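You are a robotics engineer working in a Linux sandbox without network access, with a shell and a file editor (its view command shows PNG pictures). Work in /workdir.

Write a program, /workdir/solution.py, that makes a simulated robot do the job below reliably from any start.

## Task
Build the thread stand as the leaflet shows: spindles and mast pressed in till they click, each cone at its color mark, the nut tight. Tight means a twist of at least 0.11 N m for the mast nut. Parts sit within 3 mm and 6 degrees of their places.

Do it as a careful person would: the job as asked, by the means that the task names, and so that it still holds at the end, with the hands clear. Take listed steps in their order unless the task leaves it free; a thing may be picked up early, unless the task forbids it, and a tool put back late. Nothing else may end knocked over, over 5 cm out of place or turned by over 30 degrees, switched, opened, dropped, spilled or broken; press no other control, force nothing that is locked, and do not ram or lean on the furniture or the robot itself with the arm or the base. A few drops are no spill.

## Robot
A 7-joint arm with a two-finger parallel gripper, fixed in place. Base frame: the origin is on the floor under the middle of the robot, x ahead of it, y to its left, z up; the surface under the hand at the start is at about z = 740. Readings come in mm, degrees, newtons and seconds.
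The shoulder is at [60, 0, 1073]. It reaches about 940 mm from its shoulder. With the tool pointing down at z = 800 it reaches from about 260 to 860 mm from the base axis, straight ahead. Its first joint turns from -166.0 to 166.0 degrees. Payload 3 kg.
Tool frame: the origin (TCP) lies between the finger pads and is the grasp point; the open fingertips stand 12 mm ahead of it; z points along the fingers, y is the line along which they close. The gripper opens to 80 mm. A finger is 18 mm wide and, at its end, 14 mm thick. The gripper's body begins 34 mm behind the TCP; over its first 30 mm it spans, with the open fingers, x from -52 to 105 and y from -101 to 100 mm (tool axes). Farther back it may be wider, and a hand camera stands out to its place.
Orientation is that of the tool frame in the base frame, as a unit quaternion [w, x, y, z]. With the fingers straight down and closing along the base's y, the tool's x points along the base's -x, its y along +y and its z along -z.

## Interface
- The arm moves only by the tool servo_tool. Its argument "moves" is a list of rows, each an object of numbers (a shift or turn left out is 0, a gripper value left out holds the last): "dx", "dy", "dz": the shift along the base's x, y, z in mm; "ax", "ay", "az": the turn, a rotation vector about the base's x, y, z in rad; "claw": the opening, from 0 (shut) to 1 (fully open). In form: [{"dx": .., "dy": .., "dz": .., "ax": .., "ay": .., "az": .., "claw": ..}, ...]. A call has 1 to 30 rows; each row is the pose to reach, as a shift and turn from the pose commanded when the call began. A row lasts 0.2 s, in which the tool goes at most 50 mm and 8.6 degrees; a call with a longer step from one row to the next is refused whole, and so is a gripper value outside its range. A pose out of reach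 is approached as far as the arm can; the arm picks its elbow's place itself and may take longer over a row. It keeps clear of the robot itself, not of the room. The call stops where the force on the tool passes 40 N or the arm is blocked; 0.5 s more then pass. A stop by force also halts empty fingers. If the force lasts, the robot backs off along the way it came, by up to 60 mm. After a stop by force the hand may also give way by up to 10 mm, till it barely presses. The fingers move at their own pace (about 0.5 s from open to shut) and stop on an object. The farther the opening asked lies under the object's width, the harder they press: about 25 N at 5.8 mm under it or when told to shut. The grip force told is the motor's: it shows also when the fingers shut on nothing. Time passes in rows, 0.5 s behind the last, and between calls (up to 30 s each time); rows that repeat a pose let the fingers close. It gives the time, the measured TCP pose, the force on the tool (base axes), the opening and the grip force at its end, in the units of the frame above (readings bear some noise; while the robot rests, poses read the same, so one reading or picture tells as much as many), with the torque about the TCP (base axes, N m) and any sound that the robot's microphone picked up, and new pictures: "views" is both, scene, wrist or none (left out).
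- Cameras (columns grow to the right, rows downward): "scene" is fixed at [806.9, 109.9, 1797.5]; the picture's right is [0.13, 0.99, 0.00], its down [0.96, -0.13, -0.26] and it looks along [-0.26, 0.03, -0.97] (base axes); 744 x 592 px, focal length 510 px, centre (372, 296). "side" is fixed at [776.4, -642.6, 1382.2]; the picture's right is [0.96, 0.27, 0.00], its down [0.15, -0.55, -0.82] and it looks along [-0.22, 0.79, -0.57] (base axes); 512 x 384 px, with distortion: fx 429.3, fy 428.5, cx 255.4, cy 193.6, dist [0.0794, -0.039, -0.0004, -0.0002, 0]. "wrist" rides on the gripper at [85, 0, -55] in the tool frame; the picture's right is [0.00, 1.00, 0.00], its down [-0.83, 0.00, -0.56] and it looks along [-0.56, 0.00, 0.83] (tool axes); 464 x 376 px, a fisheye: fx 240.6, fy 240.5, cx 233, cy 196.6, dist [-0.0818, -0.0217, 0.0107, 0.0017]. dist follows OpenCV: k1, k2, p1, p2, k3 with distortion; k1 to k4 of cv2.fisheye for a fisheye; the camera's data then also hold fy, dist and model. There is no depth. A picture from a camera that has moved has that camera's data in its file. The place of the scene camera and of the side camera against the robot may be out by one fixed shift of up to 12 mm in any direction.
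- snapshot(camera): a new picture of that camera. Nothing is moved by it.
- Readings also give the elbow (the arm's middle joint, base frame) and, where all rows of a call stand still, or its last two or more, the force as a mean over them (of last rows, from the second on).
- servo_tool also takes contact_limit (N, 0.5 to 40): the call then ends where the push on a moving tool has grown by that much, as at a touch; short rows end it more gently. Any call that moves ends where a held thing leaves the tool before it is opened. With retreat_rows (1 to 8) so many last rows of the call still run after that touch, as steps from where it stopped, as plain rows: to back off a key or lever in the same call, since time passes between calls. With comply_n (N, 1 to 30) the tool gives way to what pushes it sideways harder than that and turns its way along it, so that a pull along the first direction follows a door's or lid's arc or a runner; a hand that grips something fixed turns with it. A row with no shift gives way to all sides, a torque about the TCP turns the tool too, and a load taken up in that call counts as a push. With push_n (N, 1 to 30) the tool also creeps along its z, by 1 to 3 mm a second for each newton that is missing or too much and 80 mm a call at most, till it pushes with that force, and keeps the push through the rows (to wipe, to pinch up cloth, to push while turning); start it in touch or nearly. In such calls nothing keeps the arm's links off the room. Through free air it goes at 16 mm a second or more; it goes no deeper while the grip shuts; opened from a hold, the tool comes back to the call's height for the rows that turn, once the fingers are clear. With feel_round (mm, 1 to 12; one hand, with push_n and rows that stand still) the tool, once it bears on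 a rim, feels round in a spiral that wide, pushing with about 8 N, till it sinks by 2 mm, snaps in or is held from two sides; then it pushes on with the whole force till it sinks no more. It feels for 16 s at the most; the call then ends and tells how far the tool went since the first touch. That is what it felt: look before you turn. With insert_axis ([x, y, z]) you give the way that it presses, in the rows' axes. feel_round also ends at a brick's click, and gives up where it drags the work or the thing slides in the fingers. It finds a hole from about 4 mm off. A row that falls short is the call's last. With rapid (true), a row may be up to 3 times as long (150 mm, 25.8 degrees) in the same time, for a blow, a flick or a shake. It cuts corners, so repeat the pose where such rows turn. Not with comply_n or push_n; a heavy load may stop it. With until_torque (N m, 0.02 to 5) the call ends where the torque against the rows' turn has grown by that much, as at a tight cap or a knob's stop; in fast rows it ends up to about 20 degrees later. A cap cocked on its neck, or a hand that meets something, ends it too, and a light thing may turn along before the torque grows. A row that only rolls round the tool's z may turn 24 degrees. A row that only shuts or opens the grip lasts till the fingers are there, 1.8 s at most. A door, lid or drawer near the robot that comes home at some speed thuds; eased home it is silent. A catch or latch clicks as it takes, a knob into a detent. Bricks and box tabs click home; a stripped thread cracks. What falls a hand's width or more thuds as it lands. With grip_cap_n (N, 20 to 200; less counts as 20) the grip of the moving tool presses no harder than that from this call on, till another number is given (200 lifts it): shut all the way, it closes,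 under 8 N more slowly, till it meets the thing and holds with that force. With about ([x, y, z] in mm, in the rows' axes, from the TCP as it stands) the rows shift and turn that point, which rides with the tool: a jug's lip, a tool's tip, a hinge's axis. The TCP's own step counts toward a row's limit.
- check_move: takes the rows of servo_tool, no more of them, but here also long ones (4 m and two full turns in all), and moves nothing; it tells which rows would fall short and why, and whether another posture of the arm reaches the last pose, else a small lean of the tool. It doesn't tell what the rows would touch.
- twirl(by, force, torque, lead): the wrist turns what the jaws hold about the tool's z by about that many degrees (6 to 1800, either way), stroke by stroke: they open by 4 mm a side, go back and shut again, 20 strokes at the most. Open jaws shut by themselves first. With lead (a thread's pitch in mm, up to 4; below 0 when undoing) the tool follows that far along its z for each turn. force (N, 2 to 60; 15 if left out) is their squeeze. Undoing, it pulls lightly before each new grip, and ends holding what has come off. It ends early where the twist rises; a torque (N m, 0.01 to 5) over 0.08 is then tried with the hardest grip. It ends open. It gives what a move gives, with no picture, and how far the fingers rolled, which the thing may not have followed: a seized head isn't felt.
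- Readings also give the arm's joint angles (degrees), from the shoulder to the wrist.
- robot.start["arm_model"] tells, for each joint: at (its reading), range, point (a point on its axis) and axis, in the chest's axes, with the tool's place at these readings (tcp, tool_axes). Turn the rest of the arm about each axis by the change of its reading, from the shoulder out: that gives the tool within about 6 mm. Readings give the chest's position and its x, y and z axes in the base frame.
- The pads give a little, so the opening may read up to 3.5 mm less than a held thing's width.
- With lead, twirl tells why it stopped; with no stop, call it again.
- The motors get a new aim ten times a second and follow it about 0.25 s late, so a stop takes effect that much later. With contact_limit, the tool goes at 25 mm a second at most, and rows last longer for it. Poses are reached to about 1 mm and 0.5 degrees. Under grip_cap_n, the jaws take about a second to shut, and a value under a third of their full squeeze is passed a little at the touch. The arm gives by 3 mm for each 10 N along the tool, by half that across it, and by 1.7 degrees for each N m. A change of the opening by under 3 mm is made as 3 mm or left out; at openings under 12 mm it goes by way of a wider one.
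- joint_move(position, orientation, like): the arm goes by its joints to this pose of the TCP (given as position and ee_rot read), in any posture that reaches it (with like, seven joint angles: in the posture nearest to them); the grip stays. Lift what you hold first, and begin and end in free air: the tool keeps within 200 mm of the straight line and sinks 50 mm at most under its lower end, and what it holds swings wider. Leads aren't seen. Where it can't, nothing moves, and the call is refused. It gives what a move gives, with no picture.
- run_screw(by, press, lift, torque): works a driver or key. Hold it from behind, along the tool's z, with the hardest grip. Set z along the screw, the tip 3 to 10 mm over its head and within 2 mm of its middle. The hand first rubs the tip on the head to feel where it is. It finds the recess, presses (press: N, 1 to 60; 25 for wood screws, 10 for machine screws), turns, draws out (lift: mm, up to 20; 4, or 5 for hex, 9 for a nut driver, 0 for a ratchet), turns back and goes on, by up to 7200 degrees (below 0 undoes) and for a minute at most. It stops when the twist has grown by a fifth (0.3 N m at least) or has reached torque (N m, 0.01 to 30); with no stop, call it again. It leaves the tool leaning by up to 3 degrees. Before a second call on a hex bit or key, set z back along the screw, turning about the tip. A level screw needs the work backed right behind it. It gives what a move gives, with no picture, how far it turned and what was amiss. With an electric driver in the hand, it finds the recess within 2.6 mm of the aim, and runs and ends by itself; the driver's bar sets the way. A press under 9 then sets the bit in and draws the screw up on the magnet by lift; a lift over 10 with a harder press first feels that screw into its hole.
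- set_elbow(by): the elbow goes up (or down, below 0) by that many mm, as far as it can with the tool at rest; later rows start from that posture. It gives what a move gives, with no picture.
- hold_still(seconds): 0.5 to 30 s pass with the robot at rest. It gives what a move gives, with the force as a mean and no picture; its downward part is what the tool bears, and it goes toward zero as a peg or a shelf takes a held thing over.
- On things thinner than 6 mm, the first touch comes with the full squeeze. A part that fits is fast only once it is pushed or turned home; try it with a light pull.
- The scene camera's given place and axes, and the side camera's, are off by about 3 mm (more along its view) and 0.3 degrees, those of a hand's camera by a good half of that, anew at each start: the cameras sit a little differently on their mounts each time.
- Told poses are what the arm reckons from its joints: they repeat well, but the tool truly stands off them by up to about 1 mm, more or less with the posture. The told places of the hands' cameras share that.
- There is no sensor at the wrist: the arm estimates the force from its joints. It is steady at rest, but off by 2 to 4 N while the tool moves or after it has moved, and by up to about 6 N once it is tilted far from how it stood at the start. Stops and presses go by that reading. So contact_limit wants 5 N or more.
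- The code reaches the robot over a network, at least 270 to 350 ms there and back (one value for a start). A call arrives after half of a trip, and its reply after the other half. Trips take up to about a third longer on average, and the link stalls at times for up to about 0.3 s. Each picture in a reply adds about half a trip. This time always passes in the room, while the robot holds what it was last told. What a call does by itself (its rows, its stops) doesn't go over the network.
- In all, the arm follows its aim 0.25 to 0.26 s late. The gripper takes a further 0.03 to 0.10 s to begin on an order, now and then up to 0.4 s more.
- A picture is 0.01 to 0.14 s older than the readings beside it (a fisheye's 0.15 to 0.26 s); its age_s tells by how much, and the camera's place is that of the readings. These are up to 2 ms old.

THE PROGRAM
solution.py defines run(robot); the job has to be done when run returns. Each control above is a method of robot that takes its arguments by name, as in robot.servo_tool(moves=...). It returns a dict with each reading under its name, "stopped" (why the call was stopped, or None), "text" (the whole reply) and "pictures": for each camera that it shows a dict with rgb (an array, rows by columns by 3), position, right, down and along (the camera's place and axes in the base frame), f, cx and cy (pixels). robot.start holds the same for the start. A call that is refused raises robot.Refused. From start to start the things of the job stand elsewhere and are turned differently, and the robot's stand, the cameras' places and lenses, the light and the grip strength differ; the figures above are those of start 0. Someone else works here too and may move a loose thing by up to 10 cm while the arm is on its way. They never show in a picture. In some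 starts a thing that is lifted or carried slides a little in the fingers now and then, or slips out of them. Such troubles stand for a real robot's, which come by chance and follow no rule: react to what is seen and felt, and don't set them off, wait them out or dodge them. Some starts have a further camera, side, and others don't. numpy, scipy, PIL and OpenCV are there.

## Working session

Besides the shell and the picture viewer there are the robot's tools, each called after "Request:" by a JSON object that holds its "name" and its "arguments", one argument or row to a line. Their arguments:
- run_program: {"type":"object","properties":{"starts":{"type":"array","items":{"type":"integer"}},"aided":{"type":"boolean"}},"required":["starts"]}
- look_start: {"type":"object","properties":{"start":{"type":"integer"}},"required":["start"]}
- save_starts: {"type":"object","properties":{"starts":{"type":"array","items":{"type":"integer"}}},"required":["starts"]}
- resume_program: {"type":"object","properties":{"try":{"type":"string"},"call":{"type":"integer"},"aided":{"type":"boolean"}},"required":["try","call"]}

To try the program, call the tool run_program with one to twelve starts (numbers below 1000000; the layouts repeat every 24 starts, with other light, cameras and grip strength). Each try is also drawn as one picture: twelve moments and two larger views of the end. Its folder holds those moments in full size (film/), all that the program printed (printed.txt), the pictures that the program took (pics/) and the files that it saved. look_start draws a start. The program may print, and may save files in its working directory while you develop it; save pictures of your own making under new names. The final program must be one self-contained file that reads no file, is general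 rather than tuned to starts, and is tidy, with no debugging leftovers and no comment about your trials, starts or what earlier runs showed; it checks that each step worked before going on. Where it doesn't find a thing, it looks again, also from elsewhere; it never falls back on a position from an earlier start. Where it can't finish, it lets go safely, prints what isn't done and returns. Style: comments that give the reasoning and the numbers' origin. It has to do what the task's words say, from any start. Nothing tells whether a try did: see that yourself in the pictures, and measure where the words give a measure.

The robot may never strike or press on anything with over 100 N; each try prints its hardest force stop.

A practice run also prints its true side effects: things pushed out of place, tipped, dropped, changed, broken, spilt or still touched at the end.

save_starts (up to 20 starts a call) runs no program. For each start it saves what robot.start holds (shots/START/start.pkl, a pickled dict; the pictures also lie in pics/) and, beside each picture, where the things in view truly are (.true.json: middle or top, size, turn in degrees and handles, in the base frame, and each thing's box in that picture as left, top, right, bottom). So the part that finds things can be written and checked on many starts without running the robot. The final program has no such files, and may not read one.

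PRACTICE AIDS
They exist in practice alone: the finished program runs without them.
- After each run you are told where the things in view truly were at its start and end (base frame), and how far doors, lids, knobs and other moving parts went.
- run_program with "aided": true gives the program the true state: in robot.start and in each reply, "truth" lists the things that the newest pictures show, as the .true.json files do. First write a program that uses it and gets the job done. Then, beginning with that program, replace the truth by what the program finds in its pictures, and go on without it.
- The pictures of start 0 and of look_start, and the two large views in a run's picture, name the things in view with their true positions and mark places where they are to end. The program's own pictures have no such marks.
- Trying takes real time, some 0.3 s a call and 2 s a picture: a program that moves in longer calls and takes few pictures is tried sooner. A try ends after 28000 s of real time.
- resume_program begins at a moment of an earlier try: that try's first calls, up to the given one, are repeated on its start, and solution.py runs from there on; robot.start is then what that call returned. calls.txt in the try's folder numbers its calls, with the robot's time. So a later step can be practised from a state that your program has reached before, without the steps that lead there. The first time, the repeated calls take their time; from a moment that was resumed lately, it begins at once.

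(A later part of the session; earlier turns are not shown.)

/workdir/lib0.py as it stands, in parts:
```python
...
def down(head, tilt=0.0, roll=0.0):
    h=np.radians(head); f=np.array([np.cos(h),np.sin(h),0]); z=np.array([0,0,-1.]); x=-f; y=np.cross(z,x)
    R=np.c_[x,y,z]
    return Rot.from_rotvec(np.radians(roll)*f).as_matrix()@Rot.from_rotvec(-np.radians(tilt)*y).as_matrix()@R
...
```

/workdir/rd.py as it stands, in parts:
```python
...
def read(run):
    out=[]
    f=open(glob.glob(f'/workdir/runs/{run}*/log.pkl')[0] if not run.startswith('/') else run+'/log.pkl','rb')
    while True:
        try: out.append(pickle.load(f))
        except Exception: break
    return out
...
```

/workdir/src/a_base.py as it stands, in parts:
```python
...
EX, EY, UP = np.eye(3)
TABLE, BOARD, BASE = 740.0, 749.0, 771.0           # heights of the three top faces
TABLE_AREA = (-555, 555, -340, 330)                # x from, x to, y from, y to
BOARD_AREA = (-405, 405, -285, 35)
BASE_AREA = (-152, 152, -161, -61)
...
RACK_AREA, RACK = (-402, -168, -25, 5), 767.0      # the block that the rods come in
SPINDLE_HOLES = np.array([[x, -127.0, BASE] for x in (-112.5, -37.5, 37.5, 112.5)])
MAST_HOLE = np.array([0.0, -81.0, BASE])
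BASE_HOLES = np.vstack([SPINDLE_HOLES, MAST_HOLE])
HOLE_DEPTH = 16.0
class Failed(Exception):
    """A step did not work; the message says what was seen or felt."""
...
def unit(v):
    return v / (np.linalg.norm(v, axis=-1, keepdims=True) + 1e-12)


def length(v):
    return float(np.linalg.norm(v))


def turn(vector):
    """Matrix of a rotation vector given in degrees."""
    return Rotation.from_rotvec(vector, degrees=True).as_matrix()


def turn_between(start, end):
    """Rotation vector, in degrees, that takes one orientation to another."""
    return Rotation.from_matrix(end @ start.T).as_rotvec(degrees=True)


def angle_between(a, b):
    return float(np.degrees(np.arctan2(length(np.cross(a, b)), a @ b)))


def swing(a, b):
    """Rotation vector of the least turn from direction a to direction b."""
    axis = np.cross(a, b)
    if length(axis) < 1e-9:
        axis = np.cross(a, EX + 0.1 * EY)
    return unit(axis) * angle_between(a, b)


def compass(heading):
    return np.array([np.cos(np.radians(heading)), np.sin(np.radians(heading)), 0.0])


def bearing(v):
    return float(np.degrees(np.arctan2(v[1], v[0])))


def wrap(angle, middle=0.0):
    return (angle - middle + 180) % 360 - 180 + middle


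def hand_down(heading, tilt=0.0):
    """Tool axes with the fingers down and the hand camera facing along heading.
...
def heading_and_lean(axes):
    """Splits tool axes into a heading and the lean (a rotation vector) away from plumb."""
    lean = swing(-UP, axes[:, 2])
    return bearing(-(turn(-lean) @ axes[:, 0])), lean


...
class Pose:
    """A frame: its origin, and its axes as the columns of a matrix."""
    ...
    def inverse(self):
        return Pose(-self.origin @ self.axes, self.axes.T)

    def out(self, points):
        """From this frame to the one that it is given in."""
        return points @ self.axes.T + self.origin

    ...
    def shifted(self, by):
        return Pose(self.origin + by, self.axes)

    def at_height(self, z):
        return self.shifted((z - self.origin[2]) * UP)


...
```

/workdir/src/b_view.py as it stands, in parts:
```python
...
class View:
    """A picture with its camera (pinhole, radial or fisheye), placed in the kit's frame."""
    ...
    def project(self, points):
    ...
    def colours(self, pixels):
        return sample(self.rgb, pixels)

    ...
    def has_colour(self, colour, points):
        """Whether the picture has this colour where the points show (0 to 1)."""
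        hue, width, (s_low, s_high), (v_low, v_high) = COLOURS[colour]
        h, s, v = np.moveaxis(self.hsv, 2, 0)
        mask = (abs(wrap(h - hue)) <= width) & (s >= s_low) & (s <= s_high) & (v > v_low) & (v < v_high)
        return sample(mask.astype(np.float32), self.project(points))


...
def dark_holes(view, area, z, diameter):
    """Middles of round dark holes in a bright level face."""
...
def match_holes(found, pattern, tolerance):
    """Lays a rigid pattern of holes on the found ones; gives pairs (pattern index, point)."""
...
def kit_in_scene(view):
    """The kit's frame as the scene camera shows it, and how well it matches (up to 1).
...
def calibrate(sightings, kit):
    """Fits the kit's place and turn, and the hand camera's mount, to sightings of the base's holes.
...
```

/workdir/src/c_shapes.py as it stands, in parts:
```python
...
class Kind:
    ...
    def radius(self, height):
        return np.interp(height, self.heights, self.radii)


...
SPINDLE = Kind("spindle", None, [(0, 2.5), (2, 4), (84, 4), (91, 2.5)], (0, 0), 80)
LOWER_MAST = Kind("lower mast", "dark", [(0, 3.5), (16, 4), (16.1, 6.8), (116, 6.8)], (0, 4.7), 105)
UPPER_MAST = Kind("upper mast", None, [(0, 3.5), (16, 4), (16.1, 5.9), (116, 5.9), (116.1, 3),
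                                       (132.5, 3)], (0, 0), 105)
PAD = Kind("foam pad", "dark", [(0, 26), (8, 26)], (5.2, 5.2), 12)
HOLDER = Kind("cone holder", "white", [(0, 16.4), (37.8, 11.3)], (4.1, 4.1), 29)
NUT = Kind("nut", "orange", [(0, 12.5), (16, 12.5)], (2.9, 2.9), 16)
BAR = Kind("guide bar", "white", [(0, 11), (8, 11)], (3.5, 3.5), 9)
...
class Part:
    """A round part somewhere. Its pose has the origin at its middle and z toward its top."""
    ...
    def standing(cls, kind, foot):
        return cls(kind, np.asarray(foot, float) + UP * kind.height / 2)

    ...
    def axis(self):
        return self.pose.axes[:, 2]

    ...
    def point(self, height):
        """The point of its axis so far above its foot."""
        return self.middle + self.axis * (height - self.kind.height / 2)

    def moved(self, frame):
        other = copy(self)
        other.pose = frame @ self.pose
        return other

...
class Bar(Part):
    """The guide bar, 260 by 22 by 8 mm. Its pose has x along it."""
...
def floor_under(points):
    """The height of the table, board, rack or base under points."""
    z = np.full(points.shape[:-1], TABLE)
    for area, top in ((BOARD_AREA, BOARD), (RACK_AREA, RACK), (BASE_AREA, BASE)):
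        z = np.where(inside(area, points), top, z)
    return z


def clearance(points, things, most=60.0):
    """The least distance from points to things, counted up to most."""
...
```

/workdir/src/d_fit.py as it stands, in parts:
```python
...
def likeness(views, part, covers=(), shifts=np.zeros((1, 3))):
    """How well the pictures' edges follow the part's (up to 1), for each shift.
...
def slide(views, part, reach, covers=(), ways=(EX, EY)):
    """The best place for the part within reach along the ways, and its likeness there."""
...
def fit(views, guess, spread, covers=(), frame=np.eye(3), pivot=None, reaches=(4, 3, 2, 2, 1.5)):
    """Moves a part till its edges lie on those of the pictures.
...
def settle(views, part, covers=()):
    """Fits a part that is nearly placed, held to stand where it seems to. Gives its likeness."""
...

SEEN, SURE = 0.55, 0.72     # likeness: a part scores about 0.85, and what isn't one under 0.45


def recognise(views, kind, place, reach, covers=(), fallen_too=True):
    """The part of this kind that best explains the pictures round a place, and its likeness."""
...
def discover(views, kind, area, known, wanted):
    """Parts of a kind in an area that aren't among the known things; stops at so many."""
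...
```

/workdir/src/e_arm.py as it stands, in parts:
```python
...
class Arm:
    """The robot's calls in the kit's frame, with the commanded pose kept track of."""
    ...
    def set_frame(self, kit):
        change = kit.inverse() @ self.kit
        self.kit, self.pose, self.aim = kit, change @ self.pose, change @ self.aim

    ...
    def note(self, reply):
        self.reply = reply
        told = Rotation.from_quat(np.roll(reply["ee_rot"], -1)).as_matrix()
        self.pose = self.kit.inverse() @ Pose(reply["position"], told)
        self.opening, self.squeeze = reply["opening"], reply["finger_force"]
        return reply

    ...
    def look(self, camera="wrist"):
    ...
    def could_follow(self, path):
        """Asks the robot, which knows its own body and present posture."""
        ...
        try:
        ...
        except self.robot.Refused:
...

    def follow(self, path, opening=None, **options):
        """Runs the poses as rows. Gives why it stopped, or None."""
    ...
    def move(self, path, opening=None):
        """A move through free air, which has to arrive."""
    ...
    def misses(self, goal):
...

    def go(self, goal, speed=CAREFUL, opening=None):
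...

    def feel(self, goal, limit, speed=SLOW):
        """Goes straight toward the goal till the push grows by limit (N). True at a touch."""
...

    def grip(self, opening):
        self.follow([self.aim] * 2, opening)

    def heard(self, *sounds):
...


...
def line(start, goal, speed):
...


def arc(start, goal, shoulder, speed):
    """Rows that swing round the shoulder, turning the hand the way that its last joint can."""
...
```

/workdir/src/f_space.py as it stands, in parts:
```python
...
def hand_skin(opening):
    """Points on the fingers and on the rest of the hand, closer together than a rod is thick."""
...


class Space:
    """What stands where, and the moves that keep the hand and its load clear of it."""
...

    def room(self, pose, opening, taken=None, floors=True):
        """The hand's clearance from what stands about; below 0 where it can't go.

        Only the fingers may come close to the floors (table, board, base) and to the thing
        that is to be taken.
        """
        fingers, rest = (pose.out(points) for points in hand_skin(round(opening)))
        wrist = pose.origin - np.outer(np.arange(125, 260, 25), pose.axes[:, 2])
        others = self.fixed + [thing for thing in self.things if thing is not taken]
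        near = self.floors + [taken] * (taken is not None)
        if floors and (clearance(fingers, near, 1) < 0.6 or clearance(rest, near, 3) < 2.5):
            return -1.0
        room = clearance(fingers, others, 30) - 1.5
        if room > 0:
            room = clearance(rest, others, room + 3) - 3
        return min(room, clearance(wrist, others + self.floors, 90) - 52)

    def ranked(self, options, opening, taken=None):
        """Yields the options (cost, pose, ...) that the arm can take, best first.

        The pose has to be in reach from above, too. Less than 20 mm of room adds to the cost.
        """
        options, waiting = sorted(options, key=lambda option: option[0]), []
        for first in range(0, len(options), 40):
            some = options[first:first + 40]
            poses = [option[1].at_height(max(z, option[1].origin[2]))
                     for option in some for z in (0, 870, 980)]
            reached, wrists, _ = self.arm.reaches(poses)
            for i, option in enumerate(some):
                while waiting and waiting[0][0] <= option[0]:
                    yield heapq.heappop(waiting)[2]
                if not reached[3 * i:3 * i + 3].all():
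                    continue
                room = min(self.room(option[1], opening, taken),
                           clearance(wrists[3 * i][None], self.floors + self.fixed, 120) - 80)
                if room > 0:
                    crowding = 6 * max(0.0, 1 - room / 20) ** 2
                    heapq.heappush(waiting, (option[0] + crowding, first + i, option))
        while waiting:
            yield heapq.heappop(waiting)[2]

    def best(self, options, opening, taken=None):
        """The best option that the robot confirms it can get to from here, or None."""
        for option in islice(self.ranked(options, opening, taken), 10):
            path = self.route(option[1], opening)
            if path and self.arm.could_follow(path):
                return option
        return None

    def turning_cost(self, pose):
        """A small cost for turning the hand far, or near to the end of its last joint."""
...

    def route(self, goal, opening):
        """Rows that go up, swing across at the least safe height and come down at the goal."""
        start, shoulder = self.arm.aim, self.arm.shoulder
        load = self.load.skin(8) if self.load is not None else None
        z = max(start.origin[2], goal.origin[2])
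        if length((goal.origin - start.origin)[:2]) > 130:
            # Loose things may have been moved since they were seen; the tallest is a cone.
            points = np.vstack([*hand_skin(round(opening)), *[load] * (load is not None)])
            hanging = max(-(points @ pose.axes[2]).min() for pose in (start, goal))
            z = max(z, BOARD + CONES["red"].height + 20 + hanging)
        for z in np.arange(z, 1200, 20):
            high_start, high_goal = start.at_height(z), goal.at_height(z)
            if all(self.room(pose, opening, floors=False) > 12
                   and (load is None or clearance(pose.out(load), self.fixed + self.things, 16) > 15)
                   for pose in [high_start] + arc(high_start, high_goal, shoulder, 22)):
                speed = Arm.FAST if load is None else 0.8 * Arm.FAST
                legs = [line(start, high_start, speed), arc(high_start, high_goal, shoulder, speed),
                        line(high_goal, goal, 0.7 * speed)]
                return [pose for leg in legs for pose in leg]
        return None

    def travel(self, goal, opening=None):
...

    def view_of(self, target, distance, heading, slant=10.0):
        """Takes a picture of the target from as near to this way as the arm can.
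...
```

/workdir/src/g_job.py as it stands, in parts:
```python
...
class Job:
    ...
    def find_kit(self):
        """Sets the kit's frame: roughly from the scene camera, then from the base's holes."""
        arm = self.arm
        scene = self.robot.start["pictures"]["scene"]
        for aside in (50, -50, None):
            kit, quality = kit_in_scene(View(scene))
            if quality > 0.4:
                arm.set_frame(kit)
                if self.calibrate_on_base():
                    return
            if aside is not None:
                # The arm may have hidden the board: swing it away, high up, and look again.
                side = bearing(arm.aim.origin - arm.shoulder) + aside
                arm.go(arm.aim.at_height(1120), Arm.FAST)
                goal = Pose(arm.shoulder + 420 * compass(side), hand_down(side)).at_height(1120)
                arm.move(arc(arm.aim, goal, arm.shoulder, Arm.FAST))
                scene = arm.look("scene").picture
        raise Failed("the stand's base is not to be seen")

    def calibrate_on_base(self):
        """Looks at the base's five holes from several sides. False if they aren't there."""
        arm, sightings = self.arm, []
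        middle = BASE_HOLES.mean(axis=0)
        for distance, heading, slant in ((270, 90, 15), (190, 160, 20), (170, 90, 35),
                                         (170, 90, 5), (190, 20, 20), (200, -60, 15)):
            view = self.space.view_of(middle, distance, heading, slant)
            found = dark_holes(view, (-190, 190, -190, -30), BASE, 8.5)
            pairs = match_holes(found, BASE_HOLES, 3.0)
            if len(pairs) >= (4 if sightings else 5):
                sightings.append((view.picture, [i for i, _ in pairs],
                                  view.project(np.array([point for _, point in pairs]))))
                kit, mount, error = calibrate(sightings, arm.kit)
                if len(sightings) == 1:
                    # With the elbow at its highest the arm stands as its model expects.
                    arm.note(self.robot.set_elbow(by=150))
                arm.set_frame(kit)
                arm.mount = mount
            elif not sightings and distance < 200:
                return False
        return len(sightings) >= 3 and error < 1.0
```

```bash
cd /workdir && python3 - <<'E'
p='src/a_base.py'; s=open(p).read()
s=s.replace("BOARD_AREA = (-405, 405, -285, 35)","BOARD_AREA = (-410, 410, -286, 34)")
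open(p,'w').write(s)
p='src/e_arm.py'; s=open(p).read()
s=s.replace('''    def grip(self, opening):
''','''    def feel_round(self, push):
        """Seeks the hole in a spiral, as far round as the robot can find it, and pushes down."""
        self.follow([self.aim] * 3, push_n=push, feel_round=4, insert_axis=[0, 0, -1])
        self.aim = self.pose

    def grip(self, opening):
''')
open(p,'w').write(s)
E
rm src/g_job.py
cat > src/g_eyes.py <<'E'


# ---------------------------------------------------------------------------- finding things

class Lost(Failed):
    """A part is not where it was last seen."""


class Eyes:
    """Finds the kit and its parts, and keeps the picture of the table up to date."""

    # Points that the hand camera looks at to cover the board and the table round it.
    SURVEY = ((330, -40), (330, -220), (110, -260), (-110, -260), (-330, -230), (-330, -10))
    GROUND = (-540, 540, -365, 130)

    def __init__(self, space):
        self.space, self.arm = space, space.arm

    def find_kit(self, scene):
        """Sets the kit's frame: roughly from the scene camera, then from the base's holes."""
        arm = self.arm
        for aside in (50, -100, None):
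            kit, quality = kit_in_scene(View(scene))
            if quality > 0.4:
                arm.set_frame(kit)
                if self.calibrate_on_base():
                    return
            if aside is not None:
                # The arm may have hidden the board: swing it away, high up, and look again.
                side = bearing(arm.aim.origin - arm.shoulder) + aside
                arm.go(arm.aim.at_height(1120), Arm.FAST)
                goal = Pose(arm.shoulder + 420 * compass(side), hand_down(side)).at_height(1120)
                arm.move(arc(arm.aim, goal, arm.shoulder, Arm.FAST))
                scene = arm.look("scene").picture
        raise Failed("the stand's base is not to be seen")

    def calibrate_on_base(self):
        """Looks at the base's five holes from several sides. False if they aren't there."""
        arm, sightings = self.arm, []
        middle = BASE_HOLES.mean(axis=0)
        for distance, heading, slant in ((270, 90, 15), (190, 160, 20), (170, 90, 35),
                                         (170, 90, 5), (190, 20, 20), (200, -60, 15)):
            view = self.space.view_of(middle, distance, heading, slant)
            found = dark_holes(view, (-190, 190, -190, -30), BASE, 8.5)
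            pairs = match_holes(found, BASE_HOLES, 5.0)
            if len(pairs) >= (4 if sightings else 5):
                sightings.append((view.picture, [i for i, _ in pairs],
                                  view.project(np.array([point for _, point in pairs]))))
                kit, arm.mount, error = calibrate(sightings, arm.kit)
                arm.set_frame(kit)
            elif not sightings and distance < 200:
                return False
        return len(sightings) >= 3 and error < 1.0

    def read_marks(self):
        """The colours of the marks on the base's front, in the order of the spindle holes."""
        top = np.array([[x, y, BASE] for x in range(-130, 131, 20) for y in (-145, -105)], float)
        patch = np.array([[x, 0, z] for x in (-6, -3, 0, 3, 6) for z in (-12.5, -11, -9.5)])
        for heading, slant in ((90, 45), (70, 55), (110, 35)):
            view = self.space.view_of(np.array([0, BASE_AREA[2], 760.0]), 200, heading, slant)
            # The base's top is white, which gives the camera's colour cast.
            view.white = self.arm.white = np.median(view.colours(view.project(top)), axis=0)
            share = {(colour, i): view.has_colour(colour, patch + [x, BASE_AREA[2], BASE]).mean()
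                     for colour in CONES for i, x in enumerate(SPINDLE_HOLES[:, 0])}
            order = max(permutations(CONES), key=lambda o: sum(share[c, i] for i, c in enumerate(o)))
            if sum(share[colour, i] > 0.4 for i, colour in enumerate(order)) >= 3:
                return order
        raise Failed("the colour marks can't be read")

    def find_rods(self):
        """Looks along the rack, whose six holes are 40 mm apart, for the spindles and masts."""
        holes = [np.array([RACK_AREA[0] + 17 + 40 * i, -10, BOARD]) for i in range(6)]
        views = [self.space.view_of(np.array([x, -10, 820.0]), 170, heading, 30)
                 for x, heading in ((-345, 90), (-225, 70))]
        for hole in holes:
            tried = []
            for kind in (SPINDLE, LOWER_MAST, UPPER_MAST):
                # A mast's shoulder rests on the rack, and a spindle's foot on the board.
                rod = Part.standing(kind, hole + UP * 2 * (kind is not SPINDLE))
                rod, _ = slide(views, rod, 2.5, self.space.fixed)
                tried.append(settle(views, rod, self.space.fixed))
            rod, score = max(tried, key=lambda pair: pair[1])
            if score > ROD_SEEN:
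                self.space.things.append(rod)

    def note_parts(self, views, area, wanted):
        """Adds what the views show of the wanted parts (how many of each kind)."""
        space = self.space
        for kind, count in wanted.items():
            space.things += discover(views, kind, area, space.floors[2:] + space.covers(), count)

    def survey(self, wanted, heading=90):
        views = [self.space.view_of(np.array([x, y, 760.0]), 260, heading, 12) for x, y in self.SURVEY]
        self.note_parts(views, self.GROUND, wanted)

    def search(self, kind, near):
        """Looks for one more part of a kind: round a place, then all over from two sides."""
        count = len(self.space.things)
        if near is not None:
            target = np.array([near[0], near[1], 760.0])
            views = [self.space.view_of(target, 240, heading, slant)
                     for heading, slant in ((90, 5), (45, 25))]
            area = np.clip(np.repeat(near[:2], 2) + [-170, 170, -170, 170],
                           np.repeat(self.GROUND[::2], 2), np.repeat(self.GROUND[1::2], 2))
            self.note_parts(views, area, {kind: 1})
        for heading in (90, 30):
            if len(self.space.things) == count:
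                self.survey({kind: 1}, heading)
        if len(self.space.things) == count:
            raise Failed(f"no {kind.name} is to be seen")

    def forget(self, part):
        self.space.things.remove(part)
        raise Lost("it isn't where it was last seen")

    def renew(self, part, seen):
        self.space.things[self.space.things.index(part)] = seen
        return seen

    def look_at(self, part, heading):
        """Looks down on a part from close by. Gives the part as it is now, and the view."""
        in_hole = part.kind.rod and part.tilt < 10
        view = self.space.view_of(part.point(part.kind.grip), 170 if part.kind is BAR else 130,
                                  heading, 20 if in_hole else 5)
        covers = self.space.covers(part)
        if in_hole or part.kind is BAR:
            seen, score = settle([view], slide([view], part, 3, covers)[0], covers)
        else:
            seen, score = recognise([view], part.kind, part.middle, 10, covers)
        if score < (ROD_SEEN if in_hole else SEEN):
            self.forget(part)
        return self.renew(part, seen), view

    def look_again(self, part, first):
        """Checks from where the hand is that the part is still there, and fits it to both views."""
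        view, covers = self.arm.look(), self.space.covers(part)
        if slide([view], part, 5, covers)[1] < ROD_SEEN:
            self.forget(part)
        return self.renew(part, settle([first, view], part, covers)[0])

    def check_load(self):
        """Measures how the held part sits in the fingers. It may have slid down or swung."""
        view, covers = self.arm.look(), self.space.covers()
        held = self.space.load.moved(view.tool)
        slid, score = slide([view], held, 14, covers, ways=(UP,))
        if score < likeness([view], held, covers)[0] + 0.08:
            slid = held
        seen = fit([view], slid, (0.7, 0.2, 1.0, 0.7, 2.5, 0.7 if held.kind is BAR else 2.5),
                   covers, view.tool.axes, view.tool.origin)
        if likeness([view], seen, covers)[0] > ROD_SEEN:
            self.space.load = seen.moved(view.tool.inverse())

    def height_over(self, target):
        """How far above its seat a part is seen from where the hand is, or None if it isn't."""
        view, covers = self.arm.look(), self.space.covers()
        seen, score = slide([view], target, 4, covers, ways=(UP,))
        if score < SURE:
            stuck, stuck_score = slide([view], target.shifted(35 * UP), 32, covers, ways=(UP,))
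            if stuck_score > score + 0.1:
                seen, score = stuck, stuck_score
        return seen.middle[2] - target.middle[2] if score > ROD_SEEN else None
E
cat > src/h_hands.py <<'E'


# ---------------------------------------------------------------------------- handling parts

# How far the hand can lie over before it meets a table that its fingertips are near: with the
# camera underneath (a slant above 0), and the other way.
FLATTEST = (-58.0, 33.0)


def righting_lean(kind):
    """A lean from which a part still drops back on its foot: half of that at which it tips."""
    return 0.0 if kind.rod else 0.55 * np.degrees(np.arctan2(kind.radii[0], 0.45 * kind.height))


def slant_of(part, axes):
    """The angle between the fingers and the part's axis, signed as the tilt of hand_down."""
    return float(np.degrees(np.arctan2(part.axis @ axes[:, 0], -part.axis @ axes[:, 2])))


def placeable(kind, slant):
    """Whether a part held at this slant can go straight to its place."""
    return abs(slant) < (62 if kind.rod or kind in CONES.values() else 8 if kind is NUT else 25)


class Hands:
    """Picks parts up, carries them and lets them go."""

    def __init__(self, space, eyes):
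        self.space, self.eyes, self.arm = space, eyes, space.arm

    def grasps(self, part):
        """Ways to take a part, as (cost, pose). The fingers close across its axis."""
        kind, options = part.kind, []
        if kind is BAR:     # rolled, the hand gets under the leaflet
            choices = [(abs(roll) / 8, part.pose.axes @ turn(roll * EX) @ hand_down(heading))
                       for roll, heading in product((0, 10, -10, 17, -17, 22, -22), (0, 180))]
        else:
            choices = []
            frame = turn(swing(UP, part.axis)) if part.tilt > 3 else np.eye(3)
            first = bearing(part.axis) if part.tilt > 8 else 0
            slants = np.arange(-50, 51, 10) if part.tilt < 8 else np.arange(-175, 181, 5)
            for slant, spin in product(slants, range(0, 360, 15 if part.tilt < 35 else 180)):
                axes = frame @ hand_down(first + spin, slant)
                tilt = angle_between(axes[:, 2], -UP)
                left = abs(slant - np.clip(slant, *FLATTEST))   # its lean if it is stood down
                if placeable(kind, slant):
                    cost = abs(slant) / 8 + tilt / 30
                elif left <= righting_lean(kind):
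                    cost = 8 + left / 4 + tilt / 15
                else:
                    cost = 30 + tilt / 10
                if tilt < 60 and (part.tilt > 35 or abs(slant) < 60):
                    choices.append((cost, axes))
        fingers = hand_skin(round(kind.width + 8))[0]
        for cost, axes in choices:
            pose = Pose(part.point(kind.grip if part.tilt < 35 else min(kind.grip, kind.height - 8)), axes)
            # The fingertips stay over what the part rests on.
            points = pose.out(fingers[fingers[:, 2] > 0])
            sunk = max(0.0, (floor_under(points) - points[:, 2]).max() + 1.0)
            if sunk < 14:
                pose = pose.shifted(sunk * way_up(pose))
                options.append((cost + sunk / 4 * (kind is PAD) + self.space.turning_cost(pose), pose))
        return options

    def choose_grasp(self, part):
        """The best grasp and the opening for it: 18 mm more than the part, less where it's tight."""
        options = self.grasps(part)
        width = 2 * part.kind.radius(part.kind.grip - 12)
        choices = [(option, opening) for opening in (width + 18, width + 9)
                   for option in [self.space.best(options, opening, part)] if option]
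        if not choices:
            raise Failed("the hand can't get at it")
        option, opening = min(choices, key=lambda c: c[0][0] - c[1] / 5)
        return option[1], opening

    def take(self, part):
        """Looks at a part twice, goes down to it by touch, grips it and lifts it."""
        arm, space = self.arm, self.space
        grasp, opening = self.choose_grasp(part)
        part, view = self.eyes.look_at(part, heading_and_lean(grasp.axes)[0])
        for _ in range(3):
            grasp, opening = self.choose_grasp(part)
            hover = self.hover_for(grasp, part, opening)
            if arm.misses(hover) < 8:
                break
            space.travel(hover, opening)
            # It may have been moved meanwhile, so the last look is from right above it.
            part = self.eyes.look_again(part, view)
        arm.go(hover, opening=opening)
        if arm.feel(grasp, 7, 6) and length(arm.pose.origin - grasp.origin) > 2.5:
            arm.go(hover)
            space.things.remove(part)
            raise Lost("the hand met something on its way down")
        # Foam is pinched by 7 mm, which holds it with about 4 N.
        arm.grip(PAD.width - 8 if part.kind is PAD else 0)
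        space.things.remove(part)
        width = 2 * part.kind.radius(part.kind.grip - 12)
        if arm.squeeze < 1.5 or not -9 < arm.opening - width < 5 or arm.opening < 4:
            closed_at = arm.opening
            arm.grip(opening)
            arm.go(hover)
            raise Lost(f"the fingers closed to {closed_at:.0f} mm")
        # The pads centre the part between them and square it to their faces.
        load = part.moved(arm.pose.inverse())
        squared = turn(swing(load.pose.axes[:, 1], EY * np.sign(load.pose.axes[1, 1]))
                       if part.kind is BAR else swing(load.axis, load.axis * [1, 0, 1]))
        pinch = load.point(part.kind.grip - 4)
        space.load = load.moved(Pose(pinch * [1, 0, 1] - squared @ pinch, squared))
        arm.go(arm.aim.shifted(way_up(grasp) * 30), 10)

    @staticmethod
    def hover_for(grasp, part, opening):
        """The pose on the way to the grasp with the fingertips 15 mm short of the part."""
        up = way_up(grasp)
        near = part.skin(8)
        near = near[np.linalg.norm(np.cross(near - grasp.origin, up), axis=1) < 45]
        fingers = grasp.out(hand_skin(round(opening))[0])
        return grasp.shifted(up * ((near @ up).max() - (fingers @ up).min() + 15))

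    def holding(self, target):
        """The hand's poses that put the held part at the target, turned every way round."""
        load = self.space.load
        spins = (0, 180) if load.kind is BAR else range(0, 360, 15)
        return [target.pose @ Pose(np.zeros(3), turn(UP * spin)) @ load.pose.inverse() for spin in spins]

    def bring(self, target, onto, entry, drops=(0,)):
        """Carries the held part to hang over its target. entry is how far it sinks in.

        Gives the hand's pose for the target, and how far short of that it has to let go; None
        if the part can't be put there with this hold.
        """
        arm, space = self.arm, self.space
        if not placeable(target.kind, slant_of(space.load, np.eye(3))):
            return None
        for _ in range(3):
            options = [(drop / 6 + space.turning_cost(pose), pose.shifted(drop * UP), drop)
                       for pose in self.holding(target) for drop in drops]
            option = space.best(options, arm.opening + 12, onto, entry + 20)
            if option is None:
                return None
            goal, before = option[1].shifted(-option[2] * UP), space.load
            space.travel(goal.shifted((entry + 20) * UP))
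            self.eyes.check_load()
            better = goal @ before.pose @ space.load.pose.inverse()
            if length(better.origin - goal.origin) < 2.5 and length(turn_between(goal.axes, better.axes)) < 3:
                break
        arm.go(better.shifted((entry + 5) * UP), 10)
        return better, option[2]

    def let_go(self, part=None, rise=45):
        """Opens by 6 mm a side and rises clear of the part."""
        self.arm.aim = self.arm.pose if part else self.arm.aim      # takes any push off first
        self.arm.grip(min(self.arm.opening + (16 if self.space.load.kind is PAD else 12), 80))
        self.space.load = None
        self.arm.go(self.arm.aim.shifted(rise * way_up(self.arm.aim)))

    def free_spots(self, radius):
        """Level places with room round them, as (cost, point on the floor)."""
        ring = radius * np.array([compass(a) for a in range(0, 360, 45)])
        things = self.space.floors[2:] + self.space.covers()
        spots = []
        for x, y in product(np.arange(-490, 491, 35.0), np.arange(-300, -30, 30.0)):
            spot = np.array([x, y, 0.0])
            floors = floor_under(spot + ring)
            spot[2] = floors[0]
            room = clearance(spot + np.outer((4, 20), UP), things, 150) - radius
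            if np.ptp(floors) == 0 and room > 25:
                spots.append((-room / 30 + length((spot - self.arm.aim.origin)[:2]) / 250
                              + abs(length((spot - self.arm.shoulder)[:2]) - 540) / 100, spot))
        return sorted(spots, key=lambda pair: pair[0])[:30]

    def resting_options(self):
        """Poses of the hand that stand the held part down or lay it down, as (cost, pose).

        A part that can't be stood up with this hold is laid across the arm's reach, the way
        in which the hand can lie over farthest.
        """
        load, shoulder = self.space.load, self.arm.shoulder
        kind, skin, options = load.kind, load.skin(8), []
        slant = slant_of(load, np.eye(3))
        spots = self.free_spots(kind.width / 2 + 12)
        for tilt in {*np.arange(-55, 56, 5.0), float(np.clip(slant, -58, 58))}:
            lean = abs(wrap(slant - tilt))
            if lean <= righting_lean(kind):
                cost, lying = lean / 5, False
            elif abs(lean - 92) < (30 if kind is HOLDER else 8):
                cost, lying = 20 + abs(lean - 92) / 6 + abs(tilt) / 10, True
            else:
                continue
            for heading in range(0, 360, 15):
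                axes = hand_down(heading, tilt)
                points = skin @ axes.T
                offset = [*(axes @ load.middle)[:2], points[:, 2].min()]
                for spot_cost, spot in spots:
                    radial = abs(compass(heading) @ unit((spot - shoulder)[:2].tolist() + [0] * np.ones(3)))
                    options.append((cost + spot_cost + 8 * radial * lying, Pose(spot - offset, axes)))
        return options

    def parking_options(self):
        """Poses of the hand that lay the bar on the table beside the board."""
        options = []
        for x, y in product((-500, -475, 475, 500), (-190, -150, -110, -70)):
            bar = Bar([x, y, TABLE + 4], 90)
            room = clearance(bar.skin(20), self.space.covers(), 70)
            away = length((bar.middle - self.arm.shoulder)[:2])
            options += [(-room / 10 + abs(away - 520) / 150 + self.space.turning_cost(pose), pose)
                        for pose in self.holding(bar) if room > 15]
        return options

    def set_down(self):
        """Puts the held part on a free spot, to be taken again with a better hold."""
        arm, space = self.arm, self.space
        options = self.parking_options() if space.load.kind is BAR else self.resting_options()
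        option = space.best(options, arm.opening + 12)
        if option is None:
            raise Failed("there is no room to set it down")
        space.travel(option[1].shifted(18 * UP))
        arm.feel(option[1].shifted(-1 * UP), 5, 3)
        part = space.load.moved(arm.pose)
        if part.kind is not BAR and part.tilt <= righting_lean(part.kind) + 3:
            foot = part.point(0)
            part = Part.standing(part.kind, [*foot[:2], floor_under(foot)])
        self.let_go()
        space.things.append(part)
        return part


def way_up(pose):
    """The steepest way along the fingers' faces: the hand goes that way without pushing the part."""
    return unit(UP - pose.axes[2, 1] * pose.axes[:, 1])
E
cat > src/i_job.py <<'E'


# ---------------------------------------------------------------------------- the job

class Job:
    """The leaflet's steps."""

    TRIES = 8       # for one part; standing a fallen one up takes three of them

    def __init__(self, robot):
        self.robot = robot
        self.arm = Arm(robot)
        self.space = Space(self.arm)
        self.eyes = Eyes(self.space)
        self.hands = Hands(self.space, self.eyes)
        self.built = []
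        self.last_place = None      # where a part was when it got lost

    def steps(self, colours):
        """Each part at its seat, with what it goes onto and how it is fitted there."""
        spindles = [Part.standing(SPINDLE, hole - HOLE_DEPTH * UP) for hole in SPINDLE_HOLES]
        lower = Part.standing(LOWER_MAST, MAST_HOLE - HOLE_DEPTH * UP)
        upper = Part.standing(UPPER_MAST, lower.point(LOWER_MAST.height - HOLE_DEPTH))
        shoulder = upper.point(116)
        on_pads = SPINDLE_HOLES + PAD.height * UP
        return [
            *[(spindle, None, self.press_in) for spindle in spindles],
            *[(Part.standing(PAD, hole), spindle, self.slip_on)
              for hole, spindle in zip(SPINDLE_HOLES, spindles)],
            *[(Part.standing(HOLDER, foot), spindle, self.slip_on)
              for foot, spindle in zip(on_pads, spindles)],
            (lower, None, self.press_in),
            *[(Part.standing(CONES[colour], foot), spindle, self.slip_on)
              for colour, foot, spindle in zip(colours, on_pads, spindles)],
            (upper, lower, self.press_in),
            (Bar(shoulder + BAR.height / 2 * UP), upper, self.slip_on),
            (Part.standing(NUT, shoulder + BAR.height * UP), upper, self.screw_on)]

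    def run(self):
        eyes, left = self.eyes, None
        try:
            eyes.find_kit(self.robot.start["pictures"]["scene"])
            left = self.steps(eyes.read_marks())
            eyes.find_rods()
            eyes.note_parts([self.space.view_of(np.array([0, 0, 769.0]), 170, 90, 15)],
                            (-200, 200, -100, 40), {BAR: 1})
            eyes.survey({**dict.fromkeys(CONES.values(), 1), PAD: 4, NUT: 1, HOLDER: 4})
            # The hand fits between the leaflet and the base only while the base is bare, so
            # the bar is picked up early and waits on the table.
            self.attempt(BAR, self.hands.set_down)
            while left:
                target, onto, fit_it = left[0]
                self.attempt(target.kind, lambda: self.build_in(target, onto, fit_it))
                left.pop(0)
            print("The thread stand is built.")
        except (Failed, self.robot.Refused) as trouble:
            names = "all parts" if left is None else ", ".join(step[0].kind.name for step in left)
            print(f"Stopped: {trouble}. Not fitted: {names}.")
        self.withdraw()

    def attempt(self, kind, action):
        """Takes a part of this kind and runs the action with it, till that succeeds."""
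        for _ in range(self.TRIES):
            try:
                if self.space.load is None:
                    self.hands.take(self.loose_part(kind))
                if action():
                    return
            except Failed as trouble:
                print(f"{kind.name}: {trouble}")
                self.recover(trouble)
        raise Failed(f"the {kind.name} could not be fitted")

    def loose_part(self, kind):
        """The loose part of this kind that is easiest to take; it is searched for if need be."""
        def loose():
            return [part for part in self.space.things if part.kind is kind and part not in self.built]

        def effort(part):
            option = next(self.space.ranked(self.hands.grasps(part), kind.width + 12, part), None)
            return 99 if option is None else option[0]

        if self.last_place is not None or not loose():
            near, self.last_place = self.last_place, None
            self.eyes.search(kind, near)
        part = min(loose(), key=effort)
        self.taking = part
        return part

    def recover(self, trouble):
        """Gets the hand clear after a step that failed."""
        arm, space = self.arm, self.space
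        arm.aim = arm.pose
        if isinstance(trouble, Lost):
            self.last_place = self.taking.middle
        if isinstance(trouble, Slipped):
            self.last_place, space.load = space.load.moved(arm.pose).middle, None
            arm.grip(min(arm.opening + 30, 80))
        arm.follow(line(arm.aim, arm.aim.shifted(40 * UP), 10))

    def build_in(self, target, onto, fit_it):
        """Puts the held part in its place. False if it had to be set down for a better hold."""
        if not fit_it(target, onto):
            self.hands.set_down()
            return False
        self.space.things.append(target)
        self.built.append(target)
        return True

    def above(self, goal):
        return self.arm.pose.origin[2] - goal.origin[2]

    def press_in(self, target, onto):
        """Presses a spindle or mast into its hole till it clicks."""
        arm = self.arm
        brought = self.hands.bring(target, onto, HOLE_DEPTH)
        if brought is None:
            return False
        goal = brought[0]
        arm.feel(goal.shifted(-2 * UP), 7)
        clicked = arm.heard("snap", "click")
        if not clicked and self.above(goal) > HOLE_DEPTH - 5:       # on the rim
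            arm.feel_round(12)
            clicked = arm.heard("snap", "click")
        # The catch takes up to 25 N, for which the arm gives by 8 mm.
        for limit in (28, 34):
            if not clicked:
                arm.feel(arm.aim.shifted(-(max(self.above(goal), 0) + 11) * UP), limit, 3)
                clicked = arm.heard("snap", "click")
        if not clicked:
            raise Failed("it did not click")
        self.hands.let_go(target)
        return True

    def slip_on(self, target, onto):
        """Threads a pad, holder, cone or the bar on its rod and sees that it is down."""
        arm = self.arm
        entry = onto.point(onto.kind.height)[2] - target.point(0)[2]
        # The hand's body meets the spindle's top before a pad or holder is down, so those
        # slide the rest of the way.
        brought = self.hands.bring(target, onto, entry, range(0, 46, 3) if target.kind in (PAD, HOLDER) else (0,))
        if brought is None:
            return False
        goal, short = brought
        if arm.feel(goal.shifted(short * UP), 6, 5) and self.above(goal) > max(entry - 8, short + 4):
            arm.feel_round(8)
            if self.above(goal) > max(entry - 8, short + 4):
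                raise Failed("it did not go on")
            if self.above(goal) > short + 2:
                arm.feel(arm.aim.at_height(goal.origin[2] + short), 8)
        self.hands.let_go(target)
        height = self.eyes.height_over(target)
        print("  height", height)
        return True

    def screw_on(self, target, onto):
        """Sets the nut on the stud and turns it till it is tight."""
        arm = self.arm
        entry = onto.point(onto.kind.height)[2] - target.point(0)[2]
        brought = self.hands.bring(target, onto, entry)
        if brought is None:
            return False
        goal = brought[0]
        arm.feel(goal, 6, 3)
        if self.above(goal) > entry - 1.5:
            arm.feel_round(6)
        for _ in range(6):
            # 0.15 N m leaves a margin over the 0.11 asked for. The thread's pitch is 1 mm.
            reply = arm.note(self.robot.twirl(by=720, force=15, torque=0.15, lead=1.0))
            arm.aim = arm.pose
            if "rose to the torque" in reply["text"]:
                break
        self.hands.let_go(target)
        return True

    def withdraw(self):
        """Sets down what is still held and takes the hand up and away from the stand."""
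        arm, space = self.arm, self.space
        try:
            if space.load is not None:
                self.hands.set_down()
            side = bearing(arm.aim.origin - arm.shoulder)
            space.travel(Pose(arm.shoulder + 400 * compass(side), hand_down(side)).at_height(1120))
        except (Failed, self.robot.Refused) as trouble:
            print(f"The hand could not withdraw: {trouble}.")
E
cat > src/z_run.py <<'E'


def run(robot):
    Job(robot).run()
E
python3 - <<'E'
p='/workdir/src/f_space.py'; s=open(p).read()
s=s.replace('''    def room(self''','''    def covers(self, but=None):
        """What may hide a part or be in its way."""
        return self.fixed + [thing for thing in self.things if thing is not but]

    def room(self''')
s=s.replace("        others = self.fixed + [thing for thing in self.things if thing is not taken]\n","        others = self.covers(taken)\n")
s=s.replace("clearance(pose.out(load), self.fixed + self.things, 16)","clearance(pose.out(load), self.covers(), 16)")
s=s.replace('''    def ranked(self, options, opening, taken=None):''','''    def ranked(self, options, opening, taken=None, rise=0):''')
s=s.replace('''            poses = [option[1].at_height(max(z, option[1].origin[2]))
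                     for option in some for z in (0, 870, 980)]''','''            poses = [option[1].at_height(max(z, option[1].origin[2] + up))
                     for option in some for z, up in ((0, 0), (870, rise), (980, rise))]''')
s=s.replace('''    def best(self, options, opening, taken=None):''','''    def best(self, options, opening, taken=None, rise=0):''')
s=s.replace("islice(self.ranked(options, opening, taken), 10)","islice(self.ranked(options, opening, taken, rise), 10)")
s=s.replace('''            path = self.route(option[1], opening)
            if path and self.arm.could_follow(path):''','''            path = self.route(option[1].shifted(rise * UP), opening)
            if path and self.arm.could_follow(path + [option[1]]):''')
open(p,'w').write(s)
p='/workdir/src/d_fit.py'; s=open(p).read()
s=s.replace('''SEEN, SURE = 0.55, 0.72     # likeness: a part scores about 0.85, and what isn't one under 0.45
''','''SEEN, SURE = 0.55, 0.72     # likeness: a part scores about 0.85, and what isn't one under 0.5
ROD_SEEN = 0.4              # enough where the place is known, as for bright steel against wood
''')
open(p,'w').write(s)
E
grep -n "feel_round\|twirl" -B1 -A3 runs/005_start0/printed.txt runs/007_start24/printed.txt | cut -c1-420 | head -60
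```

```text
runs/005_start0/printed.txt-41-still {} | t 44.5 p [ -37.41 -127.07  834.8 ] F [-0.87 -2.79 -0.49] T [0.19, -0.07, 0.1] op 7.9 25.6 q [21.4, 21.6, 1.7, 129.1, -1.3, 29.3, -20.8] []
runs/005_start0/printed.txt:42:still {'push_n': 28, 'feel_round': 4} | t 52.7 p [ -37.41 -127.07  834.7 ] F [-1.2  -0.49  9.41] T [0.02, 0.03, -0.02] op 7.9 25.0 q [21.3, 21.6, 1.9, 129.2, -1.4, 29.0, -20.3] ['the tool went since the first touch: [-0.1, 0.0, -0.1]', 'stopped in row 5: it sank and bears again, or is held from two sides; the commanded pose is now the measured one']
runs/005_start0/printed.txt-43-still {} | t 54.1 p [ -37.41 -127.07  834.7 ] F [-0.08 -0.76  0.6 ] T [0.04, 0.0, 0.0] op 7.9 24.9 q [21.3, 21.6, 1.9, 129.2, -1.4, 29.0, -20.3] []
runs/005_start0/printed.txt-44-   TRUE spindle [-112.43 -126.57  800.  ] 0 -45.0 [755.0, 846.0]
runs/005_start0/printed.txt-45-   TRUE spindle [ -37.48 -126.57  800.  ] 0 -46.0 [755.0, 846.0]
--
runs/005_start0/printed.txt-66-still {} | t 76.4 p [  38.47 -127.14  836.6 ] F [-0.02  0.06  1.84] T [0.06, 0.04, 0.0] op 7.9 25.1 q [16.8, 25.3, -0.6, 122.4, 0.4, 32.3, -29.0] []
runs/005_start0/printed.txt:67:still {'push_n': 28, 'feel_round': 4} | t 93.9 p [  37.26 -126.5   834.3 ] F [-0.95 -0.18  9.11] T [0.06, -0.01, -0.04] op 7.9 24.5 q [16.5, 25.5, -0.1, 122.4, -0.3, 31.9, -28.7] ['the tool went since the first touch: [-0.7, 1.0, -2.0]']
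runs/005_start0/printed.txt-68-still {} | t 95.3 p [  37.19 -126.43  834.3 ] F [ 0.47 -0.93  8.06] T [0.07, -0.02, -0.04] op 7.9 24.9 q [16.4, 25.5, -0.1, 122.4, -0.3, 31.8, -28.8] []
runs/005_start0/printed.txt-69-   TRUE spindle [-112.43 -126.57  800.  ] 0 -45.0 [755.0, 846.0]
runs/005_start0/printed.txt-70-   TRUE spindle [ -37.48 -126.57  800.  ] 0 -46.0 [755.0, 846.0]
--
runs/005_start0/printed.txt-91-still {} | t 117.5 p [ 114.62 -126.08  851.2 ] F [ 1.46 -0.3   0.79] T [0.18, 0.22, 0.01] op 7.9 25.2 q [11.9, 28.9, -1.9, 113.2, 1.1, 37.9, -35.6] []
runs/005_start0/printed.txt:92:still {'push_n': 28, 'feel_round': 4} | t 126.6 p [ 112.71 -126.71  830.6 ] F [ 0.67 -0.64  9.98] T [-0.01, -0.08, -0.01] op 7.9 25.4 q [11.7, 31.0, -1.5, 113.3, 0.7, 35.7, -35.2] ['the tool went since the first touch: [-2.1, 1.0, -20.4]', 'heard: snap', 'stopped in row 5: it sank and bears again, or is held from two sides; the commanded pose is now the measured one']
runs/005_start0/printed.txt-93-still {} | t 128.0 p [ 112.78 -126.64  830.5 ] F [-0.93  0.35  1.52] T [-0.05, -0.09, -0.01] op 7.9 24.7 q [11.7, 31.0, -1.5, 113.3, 0.6, 35.6, -35.2] []
runs/005_start0/printed.txt-94-   TRUE spindle [-112.43 -126.57  800.  ] 0 -45.0 [755.0, 846.0]
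runs/005_start0/printed.txt-95-   TRUE spindle [ -37.48 -126.57  800.  ] 0 -46.0 [755.0, 846.0]
--
runs/007_start24/printed.txt-27-   TRUE thread guide bar [  0.   -80.61 975.  ] 0 -45.0 [971.0, 979.0]
runs/007_start24/printed.txt:28:514 twirl | t 203.8 p [  -0.42  -80.04 1000.1 ] F [-0.47  0.11 -0.39] T [-0.12, 0.03, -0.06] op 37.8 0.0 q [50.7, 14.8, -30.9, 112.5, 9.3, 55.3, -29.7] ['fingers rolled: 720.0', 'strokes: 6']
runs/007_start24/printed.txt:29:643 twirl | t 254.8 p [  0.42 -81.46 997.8 ] F [ 0.18 -0.66 -0.1 ] T [0.13, -0.11, -0.02] op 37.8 0.1 q [50.6, 14.6, -30.9, 113.1, 9.6, 54.6, -29.7] ['fingers rolled: 720.0', 'strokes: 6']
runs/007_start24/printed.txt:30:801 twirl | t 312.8 p [  0.42 -81.03 995.3 ] F [-0.49  0.37 -0.09] T [-0.1, 0.11, -0.02] op 37.8 0.0 q [47.7, 14.7, -27.6, 112.9, 8.0, 54.6, -39.4] ['fingers rolled: 701.0', 'strokes: 7', 'stopped: the twist at the wrist rose to the torque asked for']
runs/007_start24/printed.txt-31-804 go [   0.42  -81.03 1045.3 ] 50 {} | t 314.7 p [   0.64  -81.11 1045.3 ] F [-0.57 -0.14  0.  ] T [0.01, -0.07, 0.06] op 49.7 0.1 q [47.6, 11.2, -27.6, 109.5, 5.6, 61.0, -37.8] []
```

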